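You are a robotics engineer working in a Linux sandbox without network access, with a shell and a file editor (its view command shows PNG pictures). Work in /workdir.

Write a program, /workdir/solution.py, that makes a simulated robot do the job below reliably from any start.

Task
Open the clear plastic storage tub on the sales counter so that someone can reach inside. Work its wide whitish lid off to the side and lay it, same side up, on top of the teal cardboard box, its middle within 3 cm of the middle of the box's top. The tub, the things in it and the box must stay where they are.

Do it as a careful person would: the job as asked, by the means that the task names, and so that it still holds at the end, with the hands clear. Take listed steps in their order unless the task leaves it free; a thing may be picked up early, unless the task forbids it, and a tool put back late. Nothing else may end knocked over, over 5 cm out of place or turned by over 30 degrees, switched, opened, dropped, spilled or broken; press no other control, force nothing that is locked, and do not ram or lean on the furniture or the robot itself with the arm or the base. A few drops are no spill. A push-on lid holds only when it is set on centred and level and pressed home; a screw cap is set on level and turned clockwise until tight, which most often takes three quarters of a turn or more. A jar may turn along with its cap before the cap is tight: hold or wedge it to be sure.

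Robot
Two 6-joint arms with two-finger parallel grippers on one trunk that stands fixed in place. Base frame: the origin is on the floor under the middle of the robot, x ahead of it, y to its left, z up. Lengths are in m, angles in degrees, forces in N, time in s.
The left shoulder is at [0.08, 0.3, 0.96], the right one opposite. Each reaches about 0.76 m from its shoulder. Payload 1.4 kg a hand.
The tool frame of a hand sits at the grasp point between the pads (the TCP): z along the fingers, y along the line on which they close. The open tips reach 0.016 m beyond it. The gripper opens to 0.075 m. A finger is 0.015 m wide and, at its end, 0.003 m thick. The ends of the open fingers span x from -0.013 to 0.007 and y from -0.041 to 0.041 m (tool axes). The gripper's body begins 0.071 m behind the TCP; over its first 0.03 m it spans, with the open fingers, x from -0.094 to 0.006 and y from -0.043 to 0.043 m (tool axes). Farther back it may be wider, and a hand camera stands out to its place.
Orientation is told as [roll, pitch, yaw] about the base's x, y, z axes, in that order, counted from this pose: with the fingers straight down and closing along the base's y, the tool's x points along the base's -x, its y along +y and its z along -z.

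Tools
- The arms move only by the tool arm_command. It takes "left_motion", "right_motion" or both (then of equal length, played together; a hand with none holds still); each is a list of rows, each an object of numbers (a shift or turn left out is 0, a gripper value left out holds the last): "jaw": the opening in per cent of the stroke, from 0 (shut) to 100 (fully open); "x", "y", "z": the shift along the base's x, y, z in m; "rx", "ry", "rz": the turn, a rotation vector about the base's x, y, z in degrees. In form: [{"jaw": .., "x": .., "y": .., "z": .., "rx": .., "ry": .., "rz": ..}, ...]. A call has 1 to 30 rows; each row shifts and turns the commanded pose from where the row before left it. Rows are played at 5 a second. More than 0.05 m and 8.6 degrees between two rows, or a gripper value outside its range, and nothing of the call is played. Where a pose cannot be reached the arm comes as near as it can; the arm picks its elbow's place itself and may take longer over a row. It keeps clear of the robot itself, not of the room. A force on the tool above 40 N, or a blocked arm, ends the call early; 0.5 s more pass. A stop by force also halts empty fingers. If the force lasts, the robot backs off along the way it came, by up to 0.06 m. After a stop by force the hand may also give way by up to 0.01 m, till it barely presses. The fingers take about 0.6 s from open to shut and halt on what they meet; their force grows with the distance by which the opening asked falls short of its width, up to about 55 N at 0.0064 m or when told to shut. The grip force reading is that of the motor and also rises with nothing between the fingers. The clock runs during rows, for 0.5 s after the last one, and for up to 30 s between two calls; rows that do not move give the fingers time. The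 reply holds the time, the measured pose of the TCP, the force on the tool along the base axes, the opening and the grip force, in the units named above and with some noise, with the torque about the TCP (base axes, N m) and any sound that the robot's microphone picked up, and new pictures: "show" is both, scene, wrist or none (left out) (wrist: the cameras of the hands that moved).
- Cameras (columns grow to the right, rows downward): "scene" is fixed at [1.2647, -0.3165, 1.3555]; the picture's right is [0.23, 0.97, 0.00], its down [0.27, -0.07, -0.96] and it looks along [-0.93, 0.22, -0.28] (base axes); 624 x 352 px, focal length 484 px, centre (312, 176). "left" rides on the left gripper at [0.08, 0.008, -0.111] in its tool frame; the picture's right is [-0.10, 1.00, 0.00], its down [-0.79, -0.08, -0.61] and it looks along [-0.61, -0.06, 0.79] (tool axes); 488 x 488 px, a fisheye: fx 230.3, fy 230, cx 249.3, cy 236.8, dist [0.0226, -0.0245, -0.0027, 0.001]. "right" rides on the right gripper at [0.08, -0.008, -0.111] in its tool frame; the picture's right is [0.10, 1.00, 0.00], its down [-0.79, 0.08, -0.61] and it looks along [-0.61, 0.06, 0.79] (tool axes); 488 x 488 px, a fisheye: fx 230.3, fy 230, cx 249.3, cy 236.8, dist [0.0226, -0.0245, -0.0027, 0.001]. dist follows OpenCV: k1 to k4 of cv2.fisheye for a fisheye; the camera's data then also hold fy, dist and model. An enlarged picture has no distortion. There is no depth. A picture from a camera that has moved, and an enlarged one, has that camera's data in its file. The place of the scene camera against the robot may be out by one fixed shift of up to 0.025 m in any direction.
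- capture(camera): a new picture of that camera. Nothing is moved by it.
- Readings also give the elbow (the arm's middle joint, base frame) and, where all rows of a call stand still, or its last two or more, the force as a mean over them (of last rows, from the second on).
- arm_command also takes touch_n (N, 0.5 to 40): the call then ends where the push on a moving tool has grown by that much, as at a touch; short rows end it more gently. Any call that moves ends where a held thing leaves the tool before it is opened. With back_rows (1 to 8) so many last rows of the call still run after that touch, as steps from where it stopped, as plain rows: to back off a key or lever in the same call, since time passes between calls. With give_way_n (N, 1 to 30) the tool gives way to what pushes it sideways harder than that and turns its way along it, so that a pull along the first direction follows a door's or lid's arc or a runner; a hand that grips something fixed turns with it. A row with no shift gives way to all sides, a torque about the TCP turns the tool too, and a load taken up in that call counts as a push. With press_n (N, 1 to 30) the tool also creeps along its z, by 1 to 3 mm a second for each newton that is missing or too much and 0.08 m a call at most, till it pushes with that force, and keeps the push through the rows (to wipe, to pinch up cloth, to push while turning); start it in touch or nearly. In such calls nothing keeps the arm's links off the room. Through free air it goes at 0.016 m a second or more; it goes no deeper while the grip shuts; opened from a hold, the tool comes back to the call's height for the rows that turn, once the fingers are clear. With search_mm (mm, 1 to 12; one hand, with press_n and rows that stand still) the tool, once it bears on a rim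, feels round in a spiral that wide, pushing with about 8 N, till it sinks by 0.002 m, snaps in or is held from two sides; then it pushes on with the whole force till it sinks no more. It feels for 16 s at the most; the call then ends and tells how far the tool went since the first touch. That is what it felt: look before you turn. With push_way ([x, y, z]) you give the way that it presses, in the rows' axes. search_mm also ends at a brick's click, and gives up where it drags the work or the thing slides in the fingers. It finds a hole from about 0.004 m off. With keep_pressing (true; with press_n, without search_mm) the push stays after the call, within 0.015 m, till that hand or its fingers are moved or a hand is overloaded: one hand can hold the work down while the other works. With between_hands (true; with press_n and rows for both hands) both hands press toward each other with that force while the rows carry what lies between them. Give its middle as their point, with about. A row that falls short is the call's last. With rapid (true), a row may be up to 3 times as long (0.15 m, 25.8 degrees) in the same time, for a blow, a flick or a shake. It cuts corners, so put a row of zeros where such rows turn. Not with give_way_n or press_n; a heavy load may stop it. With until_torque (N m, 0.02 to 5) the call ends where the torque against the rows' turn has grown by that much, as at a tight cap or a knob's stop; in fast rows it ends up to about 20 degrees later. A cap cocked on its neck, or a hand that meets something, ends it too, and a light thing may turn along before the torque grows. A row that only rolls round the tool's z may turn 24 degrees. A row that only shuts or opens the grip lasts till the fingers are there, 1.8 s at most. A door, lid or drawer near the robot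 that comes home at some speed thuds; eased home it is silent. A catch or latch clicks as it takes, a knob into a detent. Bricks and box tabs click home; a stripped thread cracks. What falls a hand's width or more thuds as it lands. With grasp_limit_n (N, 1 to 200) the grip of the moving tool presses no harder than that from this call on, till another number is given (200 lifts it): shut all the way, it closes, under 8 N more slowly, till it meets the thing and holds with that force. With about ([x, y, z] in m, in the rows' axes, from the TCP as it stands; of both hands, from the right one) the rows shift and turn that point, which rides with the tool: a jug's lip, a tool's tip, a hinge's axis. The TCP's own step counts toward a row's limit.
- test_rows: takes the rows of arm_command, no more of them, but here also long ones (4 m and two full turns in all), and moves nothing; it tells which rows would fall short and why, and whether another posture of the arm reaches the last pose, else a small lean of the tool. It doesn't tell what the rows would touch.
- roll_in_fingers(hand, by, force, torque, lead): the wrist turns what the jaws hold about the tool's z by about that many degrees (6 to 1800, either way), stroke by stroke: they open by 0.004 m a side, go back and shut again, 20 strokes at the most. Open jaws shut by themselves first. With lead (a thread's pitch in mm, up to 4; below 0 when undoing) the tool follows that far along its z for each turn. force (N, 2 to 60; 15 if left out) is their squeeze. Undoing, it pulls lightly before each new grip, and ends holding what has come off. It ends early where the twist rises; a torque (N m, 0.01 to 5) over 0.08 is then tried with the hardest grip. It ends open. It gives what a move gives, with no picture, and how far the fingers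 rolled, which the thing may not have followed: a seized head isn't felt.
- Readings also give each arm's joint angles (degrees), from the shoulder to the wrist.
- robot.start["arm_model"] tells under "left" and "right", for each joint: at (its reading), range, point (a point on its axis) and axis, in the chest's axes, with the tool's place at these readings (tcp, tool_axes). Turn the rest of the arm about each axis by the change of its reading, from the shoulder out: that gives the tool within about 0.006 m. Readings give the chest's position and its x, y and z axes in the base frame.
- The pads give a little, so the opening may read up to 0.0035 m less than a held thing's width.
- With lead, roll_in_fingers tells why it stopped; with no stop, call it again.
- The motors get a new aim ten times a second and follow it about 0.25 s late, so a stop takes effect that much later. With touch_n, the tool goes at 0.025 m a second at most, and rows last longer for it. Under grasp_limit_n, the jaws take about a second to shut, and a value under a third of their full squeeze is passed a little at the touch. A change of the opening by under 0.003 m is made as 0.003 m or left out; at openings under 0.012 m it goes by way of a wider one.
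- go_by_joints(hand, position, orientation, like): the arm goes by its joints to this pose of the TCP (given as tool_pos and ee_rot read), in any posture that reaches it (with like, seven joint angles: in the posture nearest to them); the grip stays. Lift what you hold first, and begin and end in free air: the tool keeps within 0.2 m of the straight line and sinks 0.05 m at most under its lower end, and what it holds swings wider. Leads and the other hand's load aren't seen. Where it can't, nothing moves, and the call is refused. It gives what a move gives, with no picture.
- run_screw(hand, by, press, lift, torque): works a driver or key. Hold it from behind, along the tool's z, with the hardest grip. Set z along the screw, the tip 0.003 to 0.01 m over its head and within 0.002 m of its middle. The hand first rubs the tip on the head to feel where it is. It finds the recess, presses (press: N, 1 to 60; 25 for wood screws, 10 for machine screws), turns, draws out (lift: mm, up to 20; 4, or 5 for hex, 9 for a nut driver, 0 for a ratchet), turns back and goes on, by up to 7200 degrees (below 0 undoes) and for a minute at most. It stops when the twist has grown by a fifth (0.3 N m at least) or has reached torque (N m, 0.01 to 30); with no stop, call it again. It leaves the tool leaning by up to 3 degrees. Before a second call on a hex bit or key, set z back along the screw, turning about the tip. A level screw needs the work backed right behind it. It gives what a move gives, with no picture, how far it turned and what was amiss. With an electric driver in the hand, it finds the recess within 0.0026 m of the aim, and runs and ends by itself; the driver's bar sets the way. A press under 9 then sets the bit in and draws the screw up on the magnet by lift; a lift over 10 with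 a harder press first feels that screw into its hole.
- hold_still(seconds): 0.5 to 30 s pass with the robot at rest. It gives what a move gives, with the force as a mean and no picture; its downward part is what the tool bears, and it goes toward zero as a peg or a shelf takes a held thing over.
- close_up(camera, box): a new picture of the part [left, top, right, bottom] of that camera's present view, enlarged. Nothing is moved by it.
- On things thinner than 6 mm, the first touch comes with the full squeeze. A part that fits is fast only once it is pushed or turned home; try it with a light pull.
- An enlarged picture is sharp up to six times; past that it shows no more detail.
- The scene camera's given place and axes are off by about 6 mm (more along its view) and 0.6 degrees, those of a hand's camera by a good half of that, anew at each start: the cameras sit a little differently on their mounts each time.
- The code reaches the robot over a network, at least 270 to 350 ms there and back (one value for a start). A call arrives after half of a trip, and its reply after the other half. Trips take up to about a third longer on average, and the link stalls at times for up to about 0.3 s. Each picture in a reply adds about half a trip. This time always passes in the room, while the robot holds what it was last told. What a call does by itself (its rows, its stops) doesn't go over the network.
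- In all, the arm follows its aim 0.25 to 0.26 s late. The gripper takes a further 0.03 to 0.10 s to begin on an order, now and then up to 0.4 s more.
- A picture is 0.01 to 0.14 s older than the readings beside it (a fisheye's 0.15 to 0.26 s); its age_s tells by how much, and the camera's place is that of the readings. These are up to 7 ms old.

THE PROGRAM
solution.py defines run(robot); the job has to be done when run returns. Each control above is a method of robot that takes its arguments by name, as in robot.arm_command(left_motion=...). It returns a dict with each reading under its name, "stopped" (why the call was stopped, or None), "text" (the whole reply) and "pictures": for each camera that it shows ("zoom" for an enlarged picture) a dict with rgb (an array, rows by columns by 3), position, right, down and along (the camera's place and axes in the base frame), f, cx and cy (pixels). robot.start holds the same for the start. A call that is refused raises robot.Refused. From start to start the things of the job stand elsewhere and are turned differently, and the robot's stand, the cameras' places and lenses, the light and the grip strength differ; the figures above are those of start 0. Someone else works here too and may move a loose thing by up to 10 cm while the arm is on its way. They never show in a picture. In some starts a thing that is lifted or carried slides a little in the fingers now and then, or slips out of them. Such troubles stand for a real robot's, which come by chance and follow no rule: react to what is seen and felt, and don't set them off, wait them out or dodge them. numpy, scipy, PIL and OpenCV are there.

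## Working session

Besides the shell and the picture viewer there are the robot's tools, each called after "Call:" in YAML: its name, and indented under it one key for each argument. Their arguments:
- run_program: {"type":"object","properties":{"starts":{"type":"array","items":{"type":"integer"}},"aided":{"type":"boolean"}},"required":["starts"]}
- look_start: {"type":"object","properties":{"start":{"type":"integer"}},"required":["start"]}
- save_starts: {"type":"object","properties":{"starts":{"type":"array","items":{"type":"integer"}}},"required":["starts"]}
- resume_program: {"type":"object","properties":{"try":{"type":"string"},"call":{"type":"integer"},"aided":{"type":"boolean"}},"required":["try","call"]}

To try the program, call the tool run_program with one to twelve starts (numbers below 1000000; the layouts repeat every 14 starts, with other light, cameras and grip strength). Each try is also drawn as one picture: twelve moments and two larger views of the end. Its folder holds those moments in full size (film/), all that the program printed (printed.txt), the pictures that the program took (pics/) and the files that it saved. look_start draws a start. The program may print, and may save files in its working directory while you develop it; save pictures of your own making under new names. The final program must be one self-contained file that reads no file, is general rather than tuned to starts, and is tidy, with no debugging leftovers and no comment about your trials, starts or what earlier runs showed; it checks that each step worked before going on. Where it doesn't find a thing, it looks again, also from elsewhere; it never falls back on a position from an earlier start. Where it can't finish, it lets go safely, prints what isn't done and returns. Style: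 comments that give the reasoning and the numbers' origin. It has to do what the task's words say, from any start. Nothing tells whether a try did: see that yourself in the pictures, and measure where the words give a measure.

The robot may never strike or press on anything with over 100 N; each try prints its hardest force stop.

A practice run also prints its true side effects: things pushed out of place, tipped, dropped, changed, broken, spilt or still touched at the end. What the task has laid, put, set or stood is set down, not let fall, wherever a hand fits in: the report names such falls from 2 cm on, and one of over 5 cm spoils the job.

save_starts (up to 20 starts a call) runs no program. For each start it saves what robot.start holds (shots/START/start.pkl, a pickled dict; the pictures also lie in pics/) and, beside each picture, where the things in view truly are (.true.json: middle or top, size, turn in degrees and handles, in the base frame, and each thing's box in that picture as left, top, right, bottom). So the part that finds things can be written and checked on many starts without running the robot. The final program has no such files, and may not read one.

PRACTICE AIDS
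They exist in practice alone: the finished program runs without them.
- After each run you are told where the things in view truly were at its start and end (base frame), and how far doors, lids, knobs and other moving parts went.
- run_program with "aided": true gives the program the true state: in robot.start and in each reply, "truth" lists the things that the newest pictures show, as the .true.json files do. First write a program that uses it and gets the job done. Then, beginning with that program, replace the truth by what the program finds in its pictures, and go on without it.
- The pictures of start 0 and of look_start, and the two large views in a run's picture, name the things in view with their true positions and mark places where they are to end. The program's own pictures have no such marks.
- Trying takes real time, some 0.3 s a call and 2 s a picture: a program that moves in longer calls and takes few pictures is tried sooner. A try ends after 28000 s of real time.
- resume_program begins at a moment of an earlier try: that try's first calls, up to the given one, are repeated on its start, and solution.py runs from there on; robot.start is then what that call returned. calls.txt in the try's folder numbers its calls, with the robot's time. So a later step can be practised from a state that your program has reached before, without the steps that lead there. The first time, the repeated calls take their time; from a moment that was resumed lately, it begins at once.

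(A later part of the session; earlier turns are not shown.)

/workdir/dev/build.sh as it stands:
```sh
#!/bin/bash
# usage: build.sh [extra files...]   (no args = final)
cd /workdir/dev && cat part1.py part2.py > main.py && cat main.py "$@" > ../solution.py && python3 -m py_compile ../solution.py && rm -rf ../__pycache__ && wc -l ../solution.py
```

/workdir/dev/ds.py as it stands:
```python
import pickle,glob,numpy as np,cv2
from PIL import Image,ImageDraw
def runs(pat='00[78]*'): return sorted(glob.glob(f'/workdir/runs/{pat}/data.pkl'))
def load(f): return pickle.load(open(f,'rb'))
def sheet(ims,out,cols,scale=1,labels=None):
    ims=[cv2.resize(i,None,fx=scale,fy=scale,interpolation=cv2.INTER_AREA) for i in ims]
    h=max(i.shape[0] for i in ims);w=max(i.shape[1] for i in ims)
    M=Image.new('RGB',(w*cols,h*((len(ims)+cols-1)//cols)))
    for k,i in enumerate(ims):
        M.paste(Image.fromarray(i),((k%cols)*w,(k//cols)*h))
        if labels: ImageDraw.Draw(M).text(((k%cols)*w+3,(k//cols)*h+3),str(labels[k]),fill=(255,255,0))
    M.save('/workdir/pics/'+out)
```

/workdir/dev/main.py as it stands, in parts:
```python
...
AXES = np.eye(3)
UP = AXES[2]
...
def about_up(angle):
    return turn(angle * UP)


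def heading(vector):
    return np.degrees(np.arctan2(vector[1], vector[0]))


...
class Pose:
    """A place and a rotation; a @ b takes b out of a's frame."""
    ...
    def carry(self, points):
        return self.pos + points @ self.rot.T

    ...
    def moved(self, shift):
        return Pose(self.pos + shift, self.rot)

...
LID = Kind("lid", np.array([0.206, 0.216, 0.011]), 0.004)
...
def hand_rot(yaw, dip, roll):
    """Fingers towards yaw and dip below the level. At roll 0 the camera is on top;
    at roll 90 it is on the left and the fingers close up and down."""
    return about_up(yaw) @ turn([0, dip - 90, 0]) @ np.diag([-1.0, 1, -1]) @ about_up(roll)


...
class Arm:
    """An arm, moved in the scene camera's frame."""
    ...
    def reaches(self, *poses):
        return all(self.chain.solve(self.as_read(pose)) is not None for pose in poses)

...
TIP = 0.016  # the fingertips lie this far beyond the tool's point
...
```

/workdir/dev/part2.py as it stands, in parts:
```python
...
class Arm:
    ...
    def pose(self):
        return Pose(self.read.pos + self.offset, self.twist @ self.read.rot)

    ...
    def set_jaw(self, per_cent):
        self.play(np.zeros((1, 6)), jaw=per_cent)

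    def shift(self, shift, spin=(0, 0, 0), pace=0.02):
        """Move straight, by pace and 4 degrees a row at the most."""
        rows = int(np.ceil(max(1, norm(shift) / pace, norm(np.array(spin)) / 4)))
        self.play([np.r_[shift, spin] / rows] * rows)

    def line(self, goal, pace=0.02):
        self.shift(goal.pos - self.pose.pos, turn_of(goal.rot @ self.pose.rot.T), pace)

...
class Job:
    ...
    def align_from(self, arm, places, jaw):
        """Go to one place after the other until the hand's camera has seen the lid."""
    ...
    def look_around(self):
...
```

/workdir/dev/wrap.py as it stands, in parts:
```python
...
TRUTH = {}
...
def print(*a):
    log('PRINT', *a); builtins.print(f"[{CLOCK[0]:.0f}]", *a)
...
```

```bash
cd /workdir && for d in runs/007_start0 runs/008_start1 runs/008_start2 runs/008_start5 runs/008_start9 runs/009_start5; do echo == $d; grep -E "^(press|drag|near)" $d/log.txt | sed 's/| box.*| tub/| tub/' | cut -c1-195; done; cat dev/e2.py dev/e3.py; for d in runs/005* runs/006*; do echo == $d; cut -c1-200 $d/printed.txt | head -60; done
```

```text
== runs/007_start0
== runs/008_start1
near     t10.1 l [0.5379, 0.1516, 1.0542] [38.4, 0.4, -107.2] F [0.8, -0.1, 0.7] gap 0.0 43.8 lid [0.55, 0.15, 1.035] -90.0 0 | tub [0.55, 0.15, 0.975] -90.0 0
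press    t11.4 l [0.537, 0.151, 1.0529] [39.4, 0.4, -107.2] F [5.4, -1.4, 3.0] gap 0.0 43.0 lid [0.55, 0.15, 1.035] -90.0 0 | tub [0.55, 0.15, 0.975] -90.0 0
press    t12.7 l [0.5366, 0.1514, 1.0523] [40.9, 0.5, -107.1] F [5.4, -2.5, 3.8] gap 0.0 43.7 lid [0.55, 0.15, 1.035] -90.0 0 | tub [0.55, 0.15, 0.975] -90.0 0
press    t14.0 l [0.5372, 0.151, 1.0515] [42.2, 0.7, -106.9] F [5.0, -1.7, 5.3] gap 0.0 43.4 lid [0.551, 0.15, 1.035] -90.0 0 | tub [0.55, 0.15, 0.975] -90.0 0
drag     t16.9 l [0.4848, 0.1503, 1.0507] [42.5, 0.9, -107.0] F [3.9, -1.6, 3.0] gap 0.0 43.6 lid [0.5, 0.15, 1.035] -90.0 0 | tub [0.55, 0.15, 0.975] -90.0 0
drag2    t18.5 l [0.4836, 0.1503, 1.0506] [42.6, 0.9, -106.9] F [4.0, -1.2, 3.9] gap 0.0 43.4 lid [0.499, 0.15, 1.035] -90.0 0 | tub [0.55, 0.15, 0.975] -90.0 0
== runs/008_start2
near     t10.0 l [0.587, 0.1512, 1.0542] [38.6, 0.3, -105.7] F [2.2, -1.2, 0.7] gap 0.0 37.7 lid [0.6, 0.15, 1.035] -90.0 0 | tub [0.6, 0.15, 0.975] -90.0 0
press    t11.2 l [0.5848, 0.1515, 1.0451] [38.4, 0.3, -105.7] F [6.6, -2.3, 1.3] gap 0.0 37.8 lid [0.6, 0.15, 1.035] -90.0 0 | tub [0.6, 0.15, 0.975] -90.0 0
press    t12.5 l [0.5838, 0.1518, 1.0433] [39.3, 0.4, -105.6] F [5.4, -2.1, 3.4] gap 0.0 37.4 lid [0.6, 0.15, 1.035] -90.0 0 | tub [0.6, 0.15, 0.975] -90.0 0
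press    t13.7 l [0.5838, 0.1516, 1.0425] [40.7, 0.3, -105.6] F [5.1, -2.0, 4.3] gap 0.0 37.7 lid [0.6, 0.15, 1.035] -90.0 0 | tub [0.6, 0.15, 0.975] -90.0 0
press    t14.9 l [0.5834, 0.1514, 1.0417] [42.1, 0.6, -105.3] F [5.9, -1.3, 5.6] gap 0.0 38.1 lid [0.6, 0.15, 1.035] -90.0 0 | tub [0.6, 0.15, 0.975] -90.0 0
drag     t17.8 l [0.5309, 0.15, 1.0417] [42.6, 0.6, -105.5] F [4.9, -1.2, 2.7] gap 0.0 37.7 lid [0.582, 0.149, 1.035] -91.0 0 | tub [0.6, 0.15, 0.975] -90.0 0
drag2    t20.4 l [0.4951, 0.149, 1.0419] [42.7, 0.5, -105.4] F [5.9, -2.4, 3.7] gap 0.0 37.0 lid [0.567, 0.148, 1.035] -92.0 0 | tub [0.6, 0.15, 0.975] -90.0 0
== runs/008_start5
near     t10.0 l [0.5873, 0.2004, 1.0545] [38.8, 0.3, -100.6] F [6.2, -1.5, 2.5] gap 0.0 40.9 lid [0.6, 0.2, 1.035] -90.0 0 | tub [0.6, 0.2, 0.975] -90.0 0
press    t11.3 l [0.5848, 0.2009, 1.0454] [38.7, 0.4, -100.6] F [6.1, -0.8, 2.8] gap 0.0 41.5 lid [0.6, 0.2, 1.035] -90.0 0 | tub [0.6, 0.2, 0.975] -90.0 0
press    t12.5 l [0.5816, 0.2016, 1.0382] [38.8, 0.3, -100.7] F [6.5, -2.4, 3.4] gap 0.0 41.1 lid [0.6, 0.2, 1.035] -90.0 0 | tub [0.6, 0.2, 0.975] -90.0 0
press    t13.8 l [0.5811, 0.2013, 1.0364] [39.9, 0.4, -100.7] F [4.1, -1.0, 3.1] gap 0.0 40.6 lid [0.6, 0.2, 1.035] -90.0 0 | tub [0.6, 0.2, 0.975] -90.0 0
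press    t15.1 l [0.5818, 0.2011, 1.0357] [41.5, 0.4, -100.6] F [5.0, -0.5, 2.9] gap 0.0 40.8 lid [0.6, 0.2, 1.035] -90.0 0 | tub [0.6, 0.2, 0.975] -90.0 0
press    t16.3 l [0.5826, 0.2008, 1.0351] [43.1, 0.4, -100.5] F [9.4, -0.8, 5.4] gap 0.0 40.7 lid [0.6, 0.2, 1.035] -90.0 0 | tub [0.6, 0.2, 0.975] -90.0 0
drag     t19.2 l [0.5285, 0.2006, 1.0347] [43.3, 0.5, -100.7] F [4.4, -0.2, 3.8] gap 0.0 40.8 lid [0.588, 0.2, 1.035] -91.0 0 | tub [0.6, 0.2, 0.975] -90.0 0
drag2    t21.7 l [0.4932, 0.1997, 1.0349] [43.4, 0.4, -100.7] F [5.5, -0.6, 3.8] gap 0.0 41.1 lid [0.576, 0.198, 1.035] -92.0 0 | tub [0.6, 0.2, 0.975] -90.0 0
== runs/008_start9
near     t10.0 l [0.5374, 0.1511, 1.0599] [39.0, 0.4, -107.2] F [3.1, -1.0, 2.4] gap 0.0 38.4 lid [0.55, 0.15, 1.035] -90.0 0 | tub [0.55, 0.15, 0.975] -90.0 0
press    t11.3 l [0.5367, 0.1503, 1.0565] [40.1, 0.3, -107.3] F [4.2, -2.2, 3.5] gap 0.0 38.4 lid [0.55, 0.15, 1.035] -90.0 0 | tub [0.55, 0.15, 0.975] -90.0 0
press    t12.5 l [0.5365, 0.1501, 1.056] [41.6, 0.2, -107.2] F [3.5, -2.6, 4.1] gap 0.0 38.4 lid [0.551, 0.15, 1.035] -90.0 0 | tub [0.55, 0.15, 0.975] -90.0 0
press    t13.7 l [0.5364, 0.1501, 1.0556] [42.9, 0.2, -107.1] F [3.7, -1.7, 4.9] gap 0.0 38.5 lid [0.551, 0.15, 1.035] -90.0 0 | tub [0.55, 0.15, 0.975] -90.0 0
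press    t14.9 l [0.5363, 0.1497, 1.0551] [44.5, 0.3, -107.0] F [4.7, -3.4, 7.1] gap 0.0 38.4 lid [0.551, 0.15, 1.035] -90.0 0 | tub [0.55, 0.15, 0.975] -90.0 0
drag     t17.8 l [0.4851, 0.1498, 1.055] [45.3, 0.6, -106.6] F [3.3, -1.1, 5.4] gap 0.0 38.2 lid [0.502, 0.151, 1.035] -90.0 0 | tub [0.55, 0.15, 0.975] -90.0 0
drag2    t19.3 l [0.4816, 0.1499, 1.0548] [45.4, 0.5, -106.5] F [3.3, -1.2, 3.4] gap 0.0 38.3 lid [0.499, 0.151, 1.035] -90.0 0 | tub [0.55, 0.15, 0.975] -90.0 0
== runs/009_start5
def run(robot):
    b=Bot(robot); b.truth()
    lid=np.array(b.get('storage tub lid')['centre']); box=np.array(b.get('quiz game box')['centre'])
    b.goto('left',[0.42,0.30,1.30],hand_rot(-25,35,0),show='both')
    yaw=15
    R=hand_rot(yaw,0,90); z=R[:,2]
    g=lid-z*(0.103-0.022)/z[0]; g[2]=1.037
    b.goto('right',[0.33,-0.35,1.15],hand_rot(0,45,20),jaw=60)
    b.goto('right',g-z*0.08+[0,0,0.1],R)
    b.goto('right',g-z*0.08,R,step=0.02,show='both')
    for i in range(1):
        p,Q=b.pose('right'); b.goto('right',b.c['right'][0]+(g-z*0.08-p),R@Q.T@b.c['right'][1])
    b.cmd('right',b.rows(z*0.08,step=0.01),'in',show='both')
    b.zoom('scene',[360,130,600,320])
    b.cmd('right',[{'jaw':40},{'jaw':25},{'jaw':0},{},{}],'shut',show='both'); b.truth()
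    b.cmd('right',b.rows([0,0,0.06],step=0.01)+[{}]*3,'lift',show='both'); b.truth()
    b.zoom('scene',[360,130,600,320])
    b.last=robot.hold_still(seconds=5); b.log('right'); b.truth()
def run(robot):
    b=Bot(robot); b.truth()
    L='left'
    for k in range(5):
        l0=np.array(b.get('storage tub lid')['centre']);p0=b.pose(L)[0]
        b.cmd(L,b.rows([-0.03,0,0],step=0.006),'drag'); 
        l1=np.array(b.get('storage tub lid')['centre']);p1=b.pose(L)[0]
        b.cmd(L,b.rows([0.03,0,0],step=0.006),'push')
        l2=np.array(b.get('storage tub lid')['centre']);p2=b.pose(L)[0]
        print('depth',k*10,'pull',l1-l0,p1-p0,'push',l2-l1,p2-p1,b.get('clear storage tub')['centre'])
        b.cmd(L,b.rows([-0.004,0,-0.01],step=0.005),'press')
    b.zoom('scene',[440,130,560,230])
== runs/005_start0
      lid [0.55, 0.15, 1.035] -90.0 0 [1.03, 1.041] | box [0.584, -0.079, 0.975] 30.0 0 [0.92, 1.03] | tub [0.55, 0.15, 0.975] -90.0 0 [0.92, 1.03]
goto t 1.7 l [0.3599, 0.2722, 1.1166] lag [-0.1  2.2 -3.4] [0.  1.2 0.5] F [-2.4, 1.0, -5.4] T [0.02, 0.0, 0.07] gap 0.0 42.0
goto t 4.9 l [0.5329, 0.1529, 1.1072] lag [-2.1  2.9  2.2] [-0.3 -0.2  0.6] F [2.0, 0.4, 1.8] T [0.0, 0.16, 0.05] gap 0.0 41.9
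down t 6.5 l [0.5348, 0.1511, 1.1] lag [-0.2  1.1 -0. ] [-0.2 -0.   0.5] F [4.36, -1.33, 4.06] T [0.0, 0.05, 0.01] gap 0.0 41.8
      lid [0.55, 0.15, 1.035] -90.0 0 [1.03, 1.041] | box [0.584, -0.079, 0.975] 30.0 0 [0.92, 1.03] | tub [0.55, 0.15, 0.975] -90.0 0 [0.92, 1.03]
down t 8.2 l [0.5356, 0.1507, 1.0913] lag [ 0.6  0.7 -3.7] [0.1 0.5 0.3] F [1.83, -0.75, 0.87] T [-0.03, -0.01, 0.07] gap 0.0 42.4
      lid [0.55, 0.15, 1.035] -90.0 0 [1.03, 1.041] | box [0.584, -0.079, 0.975] 30.0 0 [0.92, 1.03] | tub [0.55, 0.15, 0.975] -90.0 0 [0.92, 1.03]
down t 9.8 l [0.5362, 0.1502, 1.0847] lag [ 1.2  0.2 -5.3] [0.2 0.7 0.3] F [4.34, -1.86, 3.05] T [0.0, 0.04, 0.03] gap 0.0 42.5
      lid [0.55, 0.15, 1.035] -90.0 0 [1.03, 1.041] | box [0.584, -0.079, 0.975] 30.0 0 [0.92, 1.03] | tub [0.55, 0.15, 0.975] -90.0 0 [0.92, 1.03]
down t 11.4 l [0.5366, 0.1504, 1.0801] lag [ 1.6  0.4 -4.9] [0.2 0.7 0.3] F [5.39, -2.44, 3.22] T [-0.02, 0.06, 0.05] gap 0.0 42.2
      lid [0.55, 0.15, 1.035] -90.0 0 [1.03, 1.041] | box [0.584, -0.079, 0.975] 30.0 0 [0.92, 1.03] | tub [0.55, 0.15, 0.975] -90.0 0 [0.92, 1.03]
down t 13.0 l [0.5364, 0.1504, 1.0748] lag [ 1.4  0.4 -5.2] [0.2 0.7 0.3] F [6.64, -2.96, 3.65] T [0.03, 0.08, 0.06] gap 0.0 42.3
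      lid [0.55, 0.15, 1.035] -90.0 0 [1.03, 1.041] | box [0.584, -0.079, 0.975] 30.0 0 [0.92, 1.03] | tub [0.55, 0.15, 0.975] -90.0 0 [0.92, 1.03]
down t 14.7 l [0.5362, 0.1505, 1.0701] lag [ 1.2  0.5 -4.9] [0.2 0.8 0.3] F [3.17, -1.53, 1.93] T [0.01, 0.07, 0.0] gap 0.0 42.0
      lid [0.55, 0.15, 1.035] -90.0 0 [1.03, 1.041] | box [0.584, -0.079, 0.975] 30.0 0 [0.92, 1.03] | tub [0.55, 0.15, 0.975] -90.0 0 [0.92, 1.03]
down t 16.3 l [0.5365, 0.1502, 1.0641] lag [ 1.5  0.2 -5.9] [0.2 0.8 0.3] F [6.13, -2.71, 3.84] T [0.0, 0.08, -0.03] gap 0.0 42.6
      lid [0.55, 0.15, 1.035] -90.0 0 [1.03, 1.041] | box [0.584, -0.079, 0.975] 30.0 0 [0.92, 1.03] | tub [0.55, 0.15, 0.975] -90.0 0 [0.92, 1.03]
down t 17.9 l [0.5358, 0.1501, 1.0599] lag [ 0.8  0.1 -5.1] [0.2 0.7 0.3] F [6.31, -2.72, 3.15] T [0.03, 0.06, 0.02] gap 0.0 42.1
      lid [0.55, 0.15, 1.035] -90.0 0 [1.03, 1.041] | box [0.584, -0.079, 0.975] 30.0 0 [0.92, 1.03] | tub [0.55, 0.15, 0.975] -90.0 0 [0.92, 1.03]
down t 19.5 l [0.536, 0.1499, 1.0595] lag [ 1.  -0.1 -0.5] [-0.1  0.   0.2] F [4.21, -1.98, 3.44] T [0.04, 0.03, 0.01] gap 0.0 42.1
      lid [0.55, 0.15, 1.035] -90.0 0 [1.03, 1.041] | box [0.584, -0.079, 0.975] 30.0 0 [0.92, 1.03] | tub [0.55, 0.15, 0.975] -90.0 0 [0.92, 1.03]
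down t 21.1 l [0.5381, 0.1498, 1.0593] lag [ 3.1 -0.2  4.3] [-0.4 -0.8  0.3] F [5.24, -2.14, 4.64] T [0.0, 0.07, 0.07] gap 0.0 42.8
      lid [0.552, 0.149, 1.035] -90.0 0 [1.03, 1.041] | box [0.584, -0.079, 0.975] 30.0 0 [0.92, 1.03] | tub [0.55, 0.15, 0.975] -90.0 0 [0.92, 1.03]
down t 22.8 l [0.5404, 0.1492, 1.059] lag [ 5.4 -0.8  9. ] [-0.7 -1.8  0.3] F [4.76, -1.9, 4.54] T [0.02, 0.12, 0.03] gap 0.0 42.3
      lid [0.554, 0.149, 1.035] -90.0 0 [1.03, 1.041] | box [0.584, -0.079, 0.975] 30.0 0 [0.92, 1.03] | tub [0.55, 0.15, 0.975] -90.0 0 [0.92, 1.03]
down t 24.4 l [0.541, 0.1487, 1.0584] lag [ 6.  -1.3 13.4] [-0.9 -2.6  0.3] F [4.77, -2.52, 5.63] T [0.0, 0.07, 0.08] gap 0.0 41.8
      lid [0.555, 0.149, 1.035] -90.0 0 [1.03, 1.041] | box [0.584, -0.079, 0.975] 30.0 0 [0.92, 1.03] | tub [0.55, 0.15, 0.975] -90.0 0 [0.92, 1.03]
down t 26.0 l [0.543, 0.1481, 1.0581] lag [ 8.  -1.9 18.1] [-1.1 -3.4  0.3] F [2.19, -1.08, 4.53] T [-0.03, 0.1, 0.01] gap 0.0 42.0
      lid [0.557, 0.149, 1.035] -90.0 0 [1.03, 1.041] | box [0.584, -0.079, 0.975] 30.0 0 [0.92, 1.03] | tub [0.55, 0.15, 0.975] -90.0 0 [0.92, 1.03]
down t 27.6 l [0.5442, 0.148, 1.0577] lag [ 9.2 -2.  22.7] [-1.3 -4.2  0.3] F [3.89, -1.95, 6.6] T [-0.03, 0.08, 0.0] gap 0.0 42.6
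      lid [0.559, 0.148, 1.035] -90.0 0 [1.03, 1.041] | box [0.584, -0.079, 0.975] 30.0 0 [0.92, 1.03] | tub [0.55, 0.15, 0.975] -90.0 0 [0.92, 1.03]
drag t 29.7 l [0.5422, 0.1472, 1.0581] lag [17.2 -2.8 23.1] [-1.7 -5.7  0.3] F [5.76, -1.78, 4.91] T [-0.05, -0.07, 0.0] gap 0.0 41.5
      lid [0.558, 0.148, 1.035] -90.0 0 [1.03, 1.041] | box [0.584, -0.079, 0.975] 30.0 0 [0.92, 1.03] | tub [0.55, 0.15, 0.975] -90.0 0 [0.92, 1.03]
drag t 31.7 l [0.5317, 0.1482, 1.058] lag [16.7 -1.8 23. ] [-1.4 -5.7  0.2] F [6.37, -2.14, 5.22] T [-0.04, -0.13, 0.01] gap 0.0 41.8
      lid [0.55, 0.149, 1.035] -90.0 0 [1.03, 1.041] | box [0.584, -0.079, 0.975] 30.0 0 [0.92, 1.03] | tub [0.55, 0.15, 0.975] -90.0 0 [0.92, 1.03]
drag t 33.7 l [0.5221, 0.1481, 1.0577] lag [17.1 -1.9 22.7] [-1.4 -5.7  0.2] F [6.07, -1.2, 5.08] T [-0.03, -0.04, -0.04] gap 0.0 41.8
      lid [0.543, 0.149, 1.035] -90.0 0 [1.03, 1.041] | box [0.584, -0.079, 0.975] 30.0 0 [0.92, 1.03] | tub [0.55, 0.15, 0.975] -90.0 0 [0.92, 1.03]
drag t 35.7 l [0.5125, 0.1482, 1.0576] lag [17.5 -1.8 22.6] [-1.4 -5.7  0.2] F [5.84, -1.48, 5.01] T [-0.01, -0.08, -0.03] gap 0.0 42.6
      lid [0.535, 0.149, 1.035] -90.0 0 [1.03, 1.041] | box [0.584, -0.079, 0.975] 30.0 0 [0.92, 1.03] | tub [0.55, 0.15, 0.975] -90.0 0 [0.92, 1.03]
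drag t 37.7 l [0.5023, 0.1477, 1.0579] lag [17.3 -2.3 22.9] [-1.4 -5.7  0.2] F [5.74, -1.57, 4.95] T [-0.01, -0.08, -0.05] gap 0.0 41.8
      lid [0.527, 0.148, 1.035] -91.0 0 [1.03, 1.041] | box [0.584, -0.079, 0.975] 30.0 0 [0.92, 1.03] | tub [0.55, 0.15, 0.975] -90.0 0 [0.92, 1.03]
drag t 39.8 l [0.4926, 0.1477, 1.0577] lag [17.6 -2.3 22.7] [-1.4 -5.8  0.3] F [5.53, -1.91, 5.05] T [-0.01, -0.1, -0.02] gap 0.0 41.8
      lid [0.519, 0.148, 1.035] -91.0 0 [1.03, 1.041] | box [0.584, -0.079, 0.975] 30.0 0 [0.92, 1.03] | tub [0.55, 0.15, 0.975] -90.0 0 [0.92, 1.03]
drag t 41.8 l [0.4823, 0.1476, 1.0577] lag [17.3 -2.4 22.7] [-1.4 -5.5  0.3] F [5.75, -1.78, 5.04] T [0.01, -0.03, -0.09] gap 0.0 42.2
      lid [0.511, 0.148, 1.035] -91.0 0 [1.03, 1.041] | box [0.584, -0.079, 0.975] 30.0 0 [0.92, 1.03] | tub [0.55, 0.15, 0.975] -90.0 0 [0.92, 1.03]
      lid [0.511, 0.148, 1.035] -91.0 0 [1.03, 1.041] | box [0.584, -0.079, 0.975] 30.0 0 [0.92, 1.03] | tub [0.55, 0.15, 0.975] -90.0 0 [0.92, 1.03]
up t 44.3 l [0.4645, 0.1521, 1.0952] lag [-0.5  2.1  0.2] [ 0.2 -0.5  0. ] F [-3.1, 2.0, -3.3] T [0.0, -0.12, 0.0] gap 0.0 42.6
      lid [0.501, 0.151, 1.035] -91.0 0 [1.03, 1.041] | box [0.584, -0.079, 0.975] 30.0 0 [0.92, 1.03] | tub [0.55, 0.15, 0.975] -90.0 0 [0.92, 1.03]
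== runs/006_start0
      lid [0.501, 0.151, 1.035] -91.0 0 [1.03, 1.041] | box [0.584, -0.079, 0.975] 30.0 0 [0.92, 1.03] | tub [0.55, 0.15, 0.975] -90.0 0 [0.92, 1.03]
goto t 47.0 l [0.4347, 0.2525, 1.238] lag [ 14.7 -47.5 -62. ] [ 19.9  -3.4 -17.4] F [-1.3, -0.7, -2.1] T [-0.01, -0.05, 0.02] gap 0.0 41.7
      ['left hand out of reach, approached as far as the arm can: row 8 (row 8: joint 4 at its end (1 is at the shoulder); short by 0.008 m and 2.0 degrees)']
goto t 49.6 r [0.3293, -0.3513, 1.1506] lag [-0.7 -1.3  0.6] [-0.   0.3  0.3] F [0.9, -0.5, 4.1] T [-0.03, 0.1, 0.05] gap 0.0451 0.2
goto t 52.8 r [0.3435, 0.1053, 1.1348] lag [ 0.8 -3.3 -2.2] [-0.6  0.6  0.2] F [-0.1, -1.9, -0.2] T [-0.13, 0.04, 0.08] gap 0.0451 0.1
goto t 54.6 r [0.3435, 0.1081, 1.0417] lag [ 0.8 -0.5  4.7] [0.3 0.2 0.1] F [0.7, -0.5, 2.3] T [-0.15, 0.04, 0.0] gap 0.0451 0.1
goto t 56.0 r [0.3439, 0.1092, 1.0366] lag [1.9 0.1 4.3] [ 0.3 -0.  -0.1] F [0.6, 0.6, 2.2] T [-0.03, 0.03, 0.02] gap 0.0451 0.1
in t 58.4 r [0.4173, 0.1281, 1.0364] lag [-1.9 -1.7  4.1] [ 0.3 -0.3 -0.4] F [-2.3, -3.5, 1.0] T [0.05, -0.03, -0.06] gap 0.0451 0.1
      lid [0.501, 0.151, 1.035] -91.0 0 [1.03, 1.041] | box [0.584, -0.079, 0.975] 30.0 0 [0.92, 1.03] | tub [0.55, 0.15, 0.975] -90.0 0 [0.92, 1.03]
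shut t 61.6 r [0.4178, 0.1291, 1.034] lag [-1.4 -0.7  1.7] [ 0.  -0.1 -0.1] F [-2.17, -1.88, 1.15] T [-0.13, 0.04, -0.04] gap 0.0104 55.7
      lid [0.501, 0.151, 1.037] -91.0 1 [1.03, 1.043] | box [0.584, -0.079, 0.975] 30.0 0 [0.92, 1.03] | tub [0.55, 0.15, 0.975] -90.0 0 [0.92, 1.03]
lift t 64.6 r [0.4193, 0.1301, 1.0733] lag [  0.1   0.3 -19. ] [-2.4  1.4 -0.1] F [-0.31, 0.17, -3.83] T [0.07, 0.01, -0.03] gap 0.0104 54.6
      lid [0.503, 0.153, 1.072] -91.0 2 [1.061, 1.083] | box [0.584, -0.079, 0.975] 30.0 0 [0.92, 1.03] | tub [0.55, 0.15, 0.975] -90.0 0 [0.92, 1.03]
      lid [0.503, 0.153, 1.072] -91.0 2 [1.061, 1.083] | box [0.584, -0.079, 0.975] 30.0 0 [0.92, 1.03] | tub [0.55, 0.15, 0.975] -90.0 0 [0.92, 1.03]
 t 71.2 r [0.4196, 0.1301, 1.0739] lag [  0.4   0.3 -18.4] [-2.3  1.3 -0.1] F [-0.25, 0.18, -3.01] T [0.03, 0.01, -0.05] gap 0.0104 54.8
      lid [0.503, 0.153, 1.073] -91.0 2 [1.062, 1.083] | box [0.584, -0.079, 0.975] 30.0 0 [0.92, 1.03] | tub [0.55, 0.15, 0.975] -90.0 0 [0.92, 1.03]grep: runs/007_start0/log.txt: No such file or directory
grep: runs/009_start5/log.txt: No such file or directory
```

```bash
cd /workdir && cut -c1-190 runs/009_start5/printed.txt; cut -c1-190 runs/007_start0/printed.txt | grep -E "^(near|press|drag)"; for s in 3 4 6 8 10 11 12 13; do echo $s; grep -E "^(press|drag)" runs/008_start$s/log.txt | tail -3 | sed 's/| box.*//' | cut -c1-195; done
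```

```text
      lid [0.588, 0.2, 1.035] -91.0 0 [1.03, 1.041] | box [0.603, -0.039, 0.975] -165.0 0 [0.92, 1.03] | tub [0.6, 0.2, 0.975] -90.0 0 [0.92, 1.03]
drag t 21.0 l [0.4989, 0.2002, 1.0348] lag [ 0.2 -0.3  0.1] [-0.1 -0.1  0.1] F [6.2, -0.3, 3.3] T [-0.02, -0.1, -0.04] gap 0.0 40.3
push t 22.9 l [0.5206, 0.1993, 1.0349] lag [-8.1 -1.2  0.2] [-0.   0.4  0.4] F [-3.7, 0.5, -0.7] T [-0.06, -0.11, 0.04] gap 0.0 40.8
depth 0 pull [-0.01  -0.002  0.   ] [-0.0298 -0.0003  0.0001] push [0.008 0.    0.   ] [ 0.0217 -0.0009  0.0001] [0.6, 0.2, 0.975]
press t 24.4 l [0.5256, 0.1981, 1.0336] lag [ 0.9 -2.4  8.9] [-0.5 -1.2  0.5] F [2.4, -1.5, 4.2] T [-0.07, -0.11, 0.05] gap 0.0 40.7
drag t 26.3 l [0.5, 0.1982, 1.0337] lag [ 5.3 -2.3  9. ] [-0.5 -2.   0.2] F [4.0, -1.5, 4.3] T [0.0, -0.16, 0.01] gap 0.0 40.6
push t 28.1 l [0.5202, 0.1977, 1.0336] lag [-4.5 -2.8  8.9] [-0.4 -1.4  0.5] F [-8.7, 1.2, -0.1] T [-0.11, -0.12, 0.03] gap 0.0 40.5
depth 10 pull [-0.005 -0.001  0.   ] [-0.0256  0.0001  0.0001] push [ 0.018 -0.001  0.   ] [ 0.0202 -0.0005 -0.0001] [0.6, 0.2, 0.975]
press t 29.6 l [0.524, 0.197, 1.0329] lag [ 3.3 -3.5 18.2] [-0.8 -2.9  0.5] F [1.9, -2.0, 5.9] T [-0.08, -0.01, 0.01] gap 0.0 40.0
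drag t 31.4 l [0.5017, 0.1972, 1.0325] lag [11.  -3.3 17.8] [-0.9 -3.9  0.2] F [4.4, 0.0, 4.1] T [-0.04, -0.11, -0.04] gap 0.0 40.9
push t 33.3 l [0.5215, 0.1971, 1.0327] lag [ 0.8 -3.4 18. ] [-0.8 -3.2  0.5] F [-4.3, 0.2, 2.6] T [-0.02, -0.13, 0.08] gap 0.0 40.9
depth 20 pull [-0.021  0.002  0.   ] [-0.0223  0.0002 -0.0004] push [ 0.019 -0.001  0.   ] [ 0.0198 -0.0001  0.0002] [0.6, 0.2, 0.975]
press t 34.7 l [0.5241, 0.1964, 1.0317] lag [ 7.4 -4.1 27. ] [-1.2 -4.7  0.6] F [1.5, -1.6, 6.5] T [-0.1, -0.02, -0.03] gap 0.0 40.8
drag t 36.6 l [0.5014, 0.1966, 1.0314] lag [14.7 -3.9 26.7] [-1.4 -5.9  0.2] F [4.6, -0.8, 5.4] T [-0.05, -0.12, -0.04] gap 0.0 41.0
push t 38.5 l [0.5223, 0.1961, 1.0315] lag [ 5.6 -4.4 26.8] [-1.2 -5.2  0.6] F [-4.1, 0.5, 3.5] T [-0.07, -0.17, 0.03] gap 0.0 41.1
depth 30 pull [-0.021  0.002  0.   ] [-0.0227  0.0002 -0.0003] push [ 0.019 -0.001  0.   ] [ 0.0209 -0.0005  0.0001] [0.6, 0.2, 0.975]
press t 40.0 l [0.525, 0.1954, 1.0309] lag [12.3 -5.1 36.2] [-1.5 -6.4  0.7] F [0.4, -1.0, 6.9] T [-0.07, -0.02, -0.04] gap 0.0 40.6
drag t 41.8 l [0.5028, 0.195, 1.0303] lag [20.1 -5.5 35.6] [-1.8 -7.7  0.3] F [5.0, -0.6, 7.0] T [-0.03, -0.09, -0.05] gap 0.0 40.6
push t 43.7 l [0.5227, 0.1951, 1.0305] lag [10.  -5.4 35.8] [-1.6 -6.9  0.6] F [-5.3, -0.8, 6.0] T [-0.13, -0.2, 0.04] gap 0.0 41.3
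depth 40 pull [-0.021  0.001  0.   ] [-0.0222 -0.0004 -0.0006] push [ 0.018 -0.002  0.   ] [0.0199 0.0001 0.0002] [0.6, 0.2, 0.975]
press t 45.1 l [0.5249, 0.1945, 1.0299] lag [16.2 -6.  45.2] [-1.9 -8.3  0.7] F [0.3, -1.8, 9.4] T [-0.14, -0.07, -0.04] gap 0.0 40.4
      lid [0.604, 0.196, 1.035] -90.0 0 [1.03, 1.041] | box [0.603, -0.039, 0.975] -165.0 0 [0.92, 1.03] | tub [0.6, 0.2, 0.975] -90.0 0 [0.92, 1.03]
near     t9.6 l [0.5406, 0.151, 1.0595] [39.6, 0.4, -107.1] F [5.6, -2.4, 4.2] gap 0.0 40.4 lid [0.551, 0.15, 1.035] -90.0 0 | box [0.584, -0.079, 0.975] 30.0 0 | tub [0.55, 0.15, 0.975] -90
press    t10.8 l [0.54, 0.151, 1.0587] [41.0, 0.3, -107.1] F [5.0, -2.2, 4.2] gap 0.0 40.3 lid [0.551, 0.15, 1.035] -90.0 0 | box [0.584, -0.079, 0.975] 30.0 0 | tub [0.55, 0.15, 0.975] -90.
press    t12.0 l [0.5396, 0.1502, 1.0581] [42.5, 0.3, -107.1] F [5.5, -1.1, 4.9] gap 0.0 40.1 lid [0.552, 0.15, 1.035] -90.0 0 | box [0.584, -0.079, 0.975] 30.0 0 | tub [0.55, 0.15, 0.975] -
press    t13.2 l [0.5392, 0.1503, 1.0576] [43.8, 0.2, -107.1] F [4.0, -1.2, 5.7] gap 0.0 40.8 lid [0.552, 0.15, 1.035] -90.0 0 | box [0.584, -0.079, 0.975] 30.0 0 | tub [0.55, 0.15, 0.975] -
drag     t16.1 l [0.4883, 0.1506, 1.0577] [44.5, 0.6, -106.7] F [3.6, -1.4, 4.8] gap 0.0 40.8 lid [0.502, 0.151, 1.035] -90.0 0 | box [0.584, -0.079, 0.975] 30.0 0 | tub [0.55, 0.15, 0.975] 
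drag2    t17.6 l [0.4841, 0.1503, 1.0575] [44.6, 0.5, -106.6] F [5.5, -2.0, 5.3] gap 0.0 40.7 lid [0.498, 0.151, 1.035] -90.0 0 | box [0.584, -0.079, 0.975] 30.0 0 | tub [0.55, 0.15, 0.975] 
3
press    t13.5 l [0.5367, 0.151, 1.0521] [42.8, 0.2, -107.0] F [4.9, -1.7, 4.8] gap 0.0 38.9 lid [0.551, 0.15, 1.035] -90.0 0 
drag     t16.3 l [0.4846, 0.1526, 1.0516] [43.4, 0.6, -106.7] F [1.1, 1.0, 1.4] gap 0.0 38.5 lid [0.5, 0.153, 1.035] -90.0 0 
drag2    t17.8 l [0.4832, 0.1522, 1.0515] [43.4, 0.7, -106.6] F [4.6, -1.1, 4.3] gap 0.0 39.0 lid [0.499, 0.152, 1.035] -90.0 0 
4
press    t14.0 l [0.5863, 0.1511, 1.0605] [44.0, 0.5, -105.3] F [5.0, -2.3, 6.7] gap 0.0 43.7 lid [0.601, 0.15, 1.035] -90.0 0 
drag     t16.9 l [0.5359, 0.1501, 1.0603] [44.8, 0.6, -105.3] F [7.7, -2.3, 5.5] gap 0.0 43.8 lid [0.552, 0.15, 1.035] -90.0 0 
drag2    t18.5 l [0.5316, 0.1499, 1.0602] [44.9, 0.6, -105.3] F [4.5, -1.3, 3.9] gap 0.0 43.4 lid [0.548, 0.15, 1.035] -90.0 0 
6
press    t15.0 l [0.5371, 0.2494, 1.0548] [44.1, -0.1, -95.9] F [3.4, -0.7, 5.8] gap 0.0 35.7 lid [0.552, 0.25, 1.035] -90.0 0 
drag     t17.9 l [0.488, 0.2492, 1.0545] [45.1, 0.5, -96.1] F [5.5, 0.7, 2.6] gap 0.0 35.6 lid [0.505, 0.252, 1.035] -90.0 0 
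drag2    t19.8 l [0.4791, 0.2492, 1.0543] [45.0, 0.5, -96.1] F [4.1, 0.4, 3.9] gap 0.0 36.3 lid [0.497, 0.252, 1.035] -90.0 0 
8
press    t13.8 l [0.5366, 0.1489, 1.06] [43.9, 0.1, -107.1] F [3.0, -1.4, 6.5] gap 0.0 40.3 lid [0.551, 0.15, 1.035] -90.0 0 
drag     t16.7 l [0.4873, 0.1496, 1.06] [44.7, 0.7, -107.0] F [3.9, -1.5, 4.2] gap 0.0 40.4 lid [0.503, 0.152, 1.035] -90.0 0 
drag2    t18.4 l [0.4823, 0.1493, 1.0601] [44.8, 0.6, -107.0] F [6.3, -1.4, 5.4] gap 0.0 40.8 lid [0.498, 0.151, 1.035] -90.0 0 
10
press    t13.4 l [0.538, 0.1496, 1.0625] [44.6, 0.0, -107.3] F [2.9, -0.5, 5.6] gap 0.0 43.6 lid [0.553, 0.15, 1.035] -90.0 0 
drag     t16.2 l [0.4896, 0.1502, 1.0624] [45.5, 0.4, -107.0] F [4.7, -0.8, 4.6] gap 0.0 42.6 lid [0.506, 0.151, 1.035] -90.0 0 
drag2    t17.9 l [0.4797, 0.1504, 1.0623] [45.5, 0.3, -107.0] F [4.1, -1.4, 4.1] gap 0.0 42.8 lid [0.497, 0.151, 1.035] -90.0 0 
11
press    t13.1 l [0.5386, 0.15, 1.0596] [44.0, 0.4, -107.0] F [2.7, -0.4, 5.3] gap 0.0 35.9 lid [0.552, 0.15, 1.035] -90.0 0 
drag     t15.9 l [0.4884, 0.1515, 1.0596] [44.8, 0.7, -106.6] F [5.2, -1.2, 4.8] gap 0.0 35.0 lid [0.504, 0.153, 1.035] -90.0 0 
drag2    t17.6 l [0.481, 0.1515, 1.0597] [44.9, 0.7, -106.6] F [3.8, -0.7, 3.4] gap 0.0 35.2 lid [0.498, 0.153, 1.035] -90.0 0 
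12
press    t14.3 l [0.5404, 0.1987, 1.0669] [45.1, -0.1, -101.8] F [2.4, -1.3, 6.1] gap 0.0 36.3 lid [0.555, 0.2, 1.035] -90.0 0 
drag     t17.1 l [0.4932, 0.2, 1.0671] [46.3, 0.6, -101.4] F [4.8, -0.9, 4.8] gap 0.0 36.3 lid [0.509, 0.203, 1.035] -89.0 0 
drag2    t19.2 l [0.4794, 0.1993, 1.0673] [46.3, 0.5, -101.5] F [4.8, -0.2, 5.4] gap 0.0 35.8 lid [0.496, 0.202, 1.035] -90.0 0 
13
press    t14.7 l [0.5373, 0.2018, 1.0487] [43.4, 0.1, -101.4] F [4.3, -1.0, 6.2] gap 0.0 36.8 lid [0.552, 0.2, 1.035] -90.0 0 
drag     t17.5 l [0.485, 0.2026, 1.0483] [44.2, 0.5, -101.2] F [3.5, 0.2, 3.6] gap 0.0 36.9 lid [0.502, 0.201, 1.035] -90.0 0 
drag2    t19.1 l [0.4794, 0.2025, 1.0483] [44.2, 0.5, -101.3] F [4.0, -1.4, 4.1] gap 0.0 36.9 lid [0.501, 0.201, 1.035] -90.0 0 
```

```bash
cd /workdir/dev && cat > t14.py <<'E'
from main import *
from ds import load
np.set_printoptions(precision=1,suppress=True,linewidth=200)
class R: pass
r=R(); r.start=load('/workdir/shots/0/start.pkl')
l=Arm(r,'left'); print(l.chain.limits.T)
for x,y in ((0.45,0.15),(0.5,0.15),(0.55,0.15),(0.6,0.15),(0.6,0.25),(0.65,0.15),(0.7,0.15),(0.6,0.05),(0.6,0.35)):
  for z in (1.0,1.045,1.09):
    tip=np.array([x,y,z]); yaw=heading(tip-l.chain.points[0])
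    out=[]
    for roll in (0,90):
        ok=[d for d in range(30,91,2) if l.reaches(Pose(tip-TIP*hand_rot(yaw,d,roll)[:,2],hand_rot(yaw,d,roll)))]
        out.append((ok[0],ok[-1]) if ok else None)
    print(x,y,z,out)
E
OMP_NUM_THREADS=1 python3 t14.py
```

```text
[[-145.  -85.    5.  -85.    5. -115.]
 [ 170.  115.  172.   85.  175.  115.]]
0.45 0.15 1.0 [(30, 78), (30, 82)]
0.45 0.15 1.045 [(30, 70), (30, 76)]
0.45 0.15 1.09 [(30, 64), (30, 68)]
0.5 0.15 1.0 [(30, 72), (30, 78)]
0.5 0.15 1.045 [(30, 66), (30, 72)]
0.5 0.15 1.09 [(30, 58), (30, 66)]
0.55 0.15 1.0 [(30, 64), (30, 72)]
0.55 0.15 1.045 [(30, 58), (30, 66)]
0.55 0.15 1.09 [(30, 50), (30, 60)]
0.6 0.15 1.0 [(30, 54), (30, 64)]
0.6 0.15 1.045 [(30, 48), (30, 58)]
0.6 0.15 1.09 [(30, 42), (30, 52)]
0.6 0.25 1.0 [(30, 58), (30, 68)]
0.6 0.25 1.045 [(30, 52), (30, 62)]
0.6 0.25 1.09 [(30, 46), (30, 54)]
0.65 0.15 1.0 [(30, 46), (30, 54)]
0.65 0.15 1.045 [(30, 40), (30, 50)]
0.65 0.15 1.09 [(30, 34), (30, 44)]
0.7 0.15 1.0 [(30, 36), (30, 44)]
0.7 0.15 1.045 [(30, 30), (30, 40)]
0.7 0.15 1.09 [None, (30, 34)]
0.6 0.05 1.0 [(30, 48), (30, 58)]
0.6 0.05 1.045 [(30, 42), (30, 52)]
0.6 0.05 1.09 [(30, 36), (30, 46)]
0.6 0.35 1.0 [(30, 58), (30, 68)]
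0.6 0.35 1.045 [(30, 52), (30, 62)]
0.6 0.35 1.09 [(30, 46), (30, 54)]
```

```bash
cd /workdir/dev && cat > e5.py <<'E'


def _run(robot):
    job = Job(robot); job.look_around(); arm = job.left
    home = job.lid.pos.copy()
    def tl(): return np.array(TRUTH['storage tub lid']['centre'])
    t0 = tl()
    yaw = heading(job.lid.pos - arm.chain.points[0]); ahead = about_up(yaw)[:, 0]
    job.align_from(arm, [Pose(job.lid.pos + 0.12 * UP - 0.06 * ahead, hand_rot(yaw, 50, 90))], jaw=0)
    side = about_up(yaw)[:, 1]
    def dip(): return np.degrees(np.arcsin(-arm.pose.rot[2, 2]))
    for d, roll, jaw in ((56, 90, 0), (48, 90, 0), (40, 90, 0), (32, 90, 0), (48, 0, 0), (40, 0, 0), (48, 45, 0), (48, 110, 0), (40, 110, 0), (40, 90, 30)):
        rot = hand_rot(yaw, d, roll)
        spot = home + (tl() - t0) + LID.size[2] / 2 * UP - 0.01 * AXES[0]
        touch = Pose(spot - TIP * rot[:, 2], rot)
        if not arm.reaches(touch): builtins.print('skip', d, roll); continue
        arm.set_jaw(jaw)
        arm.line(touch.moved(0.03 * UP)); arm.line(touch.moved(0.012 * UP), pace=0.01); arm.lag[:] = 0
        spun = 0
        for L in (0.02, 0.04):
            while -arm.lag[2] < L - 0.003:
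                depth = min(0.016, L + arm.lag[2])
                arm.shift(-depth * (UP + 0.1 * ahead), spin=side * depth * 180, pace=0.005); spun += depth * 180
            res = []
            for s in (-1, 1):
                l0, p0 = tl(), arm.pose.carry(TIP * AXES[2])
                arm.shift(s * 0.03 * AXES[0], pace=0.006)
                res.append(f"{(tl() - l0)[0] * 1000:.0f}/{(arm.pose.carry(TIP * AXES[2]) - p0)[0] * 1000:.0f} dip {dip():.0f}")
            builtins.print(d, roll, jaw, 'lag', round(-arm.lag[2] * 1000), res, 'z', np.round(arm.pose.carry(TIP * AXES[2])[2] - spot[2], 4), tl())
        arm.shift(0.01 * UP - arm.lag, spin=-side * spun, pace=0.01); arm.shift(0.02 * UP)
E
./build.sh wrap.py e5.py
```

```text
1072 ../solution.py
```

Call:
run_program:
  starts: [0,1]
  aided: true

```text
start 0: the program ran to its end; ended at 225 s after 141 calls; force stops 0; side effects: none; picture: runs/016_start0/film.png
truly, at the start (base frame, m): storage tub lid middle [0.55, 0.15, 1.035], turned -90.0 degrees; quiz game box middle [0.584, -0.079, 0.975], turned 30.0 degrees; clear storage tub middle [0.55, 0.15, 0.975], turned -90.0 degrees; calculator middle [0.56, 0.41, 0.93], turned -85.0 degrees; bandana middle [0.481, -0.691, 0.92], its own corners [[0.336, -0.544, 0.921], [0.333, -0.825, 0.921], [0.617, -0.833, 0.921], [0.62, -0.551, 0.921]], 100% lying open; till cash drawer middle [0.345, 0.7, 0.956], slid to 0.0 (shut 0.0, open 0.3)
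truly, at the end (base frame, m): storage tub lid middle [0.61, 0.124, 1.035], turned -87.0 degrees; quiz game box middle [0.584, -0.079, 0.975], turned 30.0 degrees; desk sign middle [0.592, 0.167, 0.988], turned -95.0 degrees; clear storage tub middle [0.55, 0.15, 0.975], turned -90.0 degrees; calculator middle [0.56, 0.41, 0.93], turned -85.0 degrees; bandana middle [0.481, -0.691, 0.92], its own corners [[0.336, -0.544, 0.921], [0.333, -0.825, 0.921], [0.617, -0.833, 0.921], [0.62, -0.551, 0.921]], 100% lying open; desk bell middle [0.82, 0.38, 0.951], turned -90.0 degrees; printed mug middle [0.818, -0.171, 0.967], turned 88.0 degrees
truly, parts that move: till cash drawer slides from 0 (shut) to 300 (open) mm: 0 at the start, 0 to 0 on the way, 0 at the end
56 90 0 lag 19 ['-18/-20 dip 56', '17/19 dip 57'] z 0.0004 [0.549 0.147 1.035]
56 90 0 lag 40 ['-7/-9 dip 55', '11/12 dip 57'] z -0.0006 [0.555 0.147 1.035]
48 90 0 lag 19 ['-20/-21 dip 49', '19/21 dip 50'] z 0.0012 [0.556 0.142 1.035]
48 90 0 lag 38 ['-4/-13 dip 48', '10/11 dip 50'] z -0.0011 [0.566 0.144 1.04 ]
40 90 0 lag 20 ['-7/-22 dip 41', '14/24 dip 41'] z 0.002 [0.574 0.141 1.035]
40 90 0 lag 40 ['-5/-20 dip 41', '13/21 dip 42'] z 0.0008 [0.582 0.14  1.035]
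32 90 0 lag 20 ['-13/-21 dip 33', '18/22 dip 33'] z 0.0024 [0.587 0.138 1.035]
32 90 0 lag 39 ['-16/-20 dip 33', '18/21 dip 33'] z 0.0012 [0.59  0.138 1.035]
48 0 0 lag 20 ['-15/-17 dip 48', '15/16 dip 50'] z 0.0033 [0.591 0.135 1.035]
48 0 0 lag 39 ['-8/-10 dip 47', '9/10 dip 50'] z 0.0018 [0.595 0.134 1.035]
40 0 0 lag 19 ['0/-23 dip 41', '0/23 dip 41'] z 0.0044 [0.595 0.134 1.035]
40 0 0 lag 39 ['0/-23 dip 40', '0/24 dip 41'] z 0.0038 [0.595 0.134 1.035]
48 45 0 lag 20 ['-18/-19 dip 48', '16/18 dip 50'] z 0.0034 [0.593 0.13  1.035]
48 45 0 lag 40 ['-8/-11 dip 47', '10/12 dip 50'] z 0.0023 [0.597 0.13  1.035]
48 110 0 lag 20 ['-20/-21 dip 49', '19/21 dip 50'] z 0.0035 [0.597 0.126 1.035]
48 110 0 lag 40 ['-14/-16 dip 49', '16/18 dip 50'] z 0.0022 [0.601 0.125 1.035]
40 110 0 lag 19 ['-4/-23 dip 41', '6/22 dip 42'] z 0.0043 [0.604 0.124 1.035]
40 110 0 lag 40 ['-2/-20 dip 41', '4/21 dip 42'] z 0.0033 [0.606 0.124 1.035]
40 90 30 lag 20 ['-8/-19 dip 39', '7/20 dip 40'] z 0.0112 [0.605 0.124 1.035]
40 90 30 lag 40 ['-12/-15 dip 39', '15/17 dip 40'] z 0.0099 [0.61  0.124 1.035]

start 1: the program ran to its end; ended at 231 s after 138 calls; force stops 0; side effects: none; picture: runs/016_start1/film.png
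truly, at the start (base frame, m): storage tub lid middle [0.55, 0.15, 1.035], turned -90.0 degrees; quiz game box middle [0.571, -0.126, 0.975], turned -142.0 degrees; calculator middle [0.355, 0.41, 0.93], turned -85.0 degrees; clear storage tub middle [0.55, 0.15, 0.975], turned -90.0 degrees; bandana middle [0.481, -0.691, 0.92], its own corners [[0.336, -0.544, 0.921], [0.333, -0.825, 0.921], [0.617, -0.833, 0.921], [0.62, -0.551, 0.921]], 100% lying open; till cash drawer middle [0.345, 0.7, 0.956], slid to 0.0 (shut 0.0, open 0.3)
truly, at the end (base frame, m): storage tub lid middle [0.613, 0.13, 1.035], turned -89.0 degrees; quiz game box middle [0.571, -0.126, 0.975], turned -142.0 degrees; desk sign middle [0.592, 0.166, 0.988], turned -95.0 degrees; clear storage tub middle [0.55, 0.15, 0.975], turned -90.0 degrees; bandana middle [0.481, -0.691, 0.92], its own corners [[0.336, -0.544, 0.921], [0.333, -0.825, 0.921], [0.617, -0.833, 0.921], [0.62, -0.551, 0.921]], 100% lying open; desk bell middle [0.82, 0.38, 0.951], turned -90.0 degrees; calculator middle [0.355, 0.41, 0.93], turned -85.0 degrees; printed mug middle [0.818, -0.171, 0.967], turned 88.0 degrees
truly, parts that move: till cash drawer slides from 0 (shut) to 300 (open) mm: 0 at the start, 0 to 0 on the way, 0 at the end; till cash key slides from 0 (shut) to 2 (open) mm: -0 at the start, -0 to -0 on the way, -0 at the end
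56 90 0 lag 19 ['-15/-16 dip 55', '15/17 dip 57'] z 0.0039 [0.554 0.149 1.035]
56 90 0 lag 39 ['-7/-9 dip 54', '9/10 dip 57'] z 0.0028 [0.561 0.148 1.035]
48 90 0 lag 19 ['-18/-19 dip 48', '18/19 dip 49'] z 0.0051 [0.561 0.147 1.035]
48 90 0 lag 40 ['-13/-15 dip 48', '15/17 dip 49'] z 0.0038 [0.567 0.146 1.035]
40 90 0 lag 19 ['-5/-23 dip 41', '7/23 dip 41'] z 0.0053 [0.57  0.145 1.035]
40 90 0 lag 40 ['-2/-20 dip 40', '5/20 dip 41'] z 0.0043 [0.573 0.145 1.035]
32 90 0 lag 19 ['-20/-23 dip 32', '19/23 dip 33'] z 0.0057 [0.572 0.143 1.035]
32 90 0 lag 39 ['-16/-21 dip 32', '19/21 dip 33'] z 0.0046 [0.575 0.142 1.035]
48 0 0 lag 20 ['-13/-15 dip 46', '13/15 dip 48'] z 0.0131 [0.578 0.139 1.035]
48 0 0 lag 40 ['-4/-6 dip 45', '8/10 dip 48'] z 0.012 [0.584 0.137 1.035]
40 0 0 lag 19 ['-1/-25 dip 39', '2/24 dip 39'] z 0.0144 [0.584 0.137 1.035]
40 0 0 lag 40 ['0/-22 dip 38', '0/23 dip 39'] z 0.0134 [0.584 0.137 1.035]
48 45 0 lag 19 ['-17/-19 dip 47', '16/17 dip 49'] z 0.0089 [0.583 0.135 1.035]
48 45 0 lag 39 ['-7/-9 dip 46', '9/11 dip 49'] z 0.0073 [0.587 0.134 1.035]
48 110 0 lag 19 ['-18/-19 dip 49', '18/20 dip 49'] z 0.0066 [0.588 0.133 1.035]
48 110 0 lag 40 ['-14/-16 dip 48', '17/18 dip 49'] z 0.0056 [0.594 0.133 1.035]
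40 110 0 lag 19 ['-7/-24 dip 40', '9/22 dip 41'] z 0.0076 [0.596 0.133 1.035]
40 110 0 lag 40 ['-2/-20 dip 40', '4/22 dip 40'] z 0.0071 [0.598 0.133 1.035]
40 90 30 lag 19 ['-11/-20 dip 39', '20/21 dip 39'] z 0.0145 [0.608 0.131 1.035]
40 90 30 lag 40 ['-15/-17 dip 38', '18/19 dip 40'] z 0.0132 [0.613 0.129 1.035]
```

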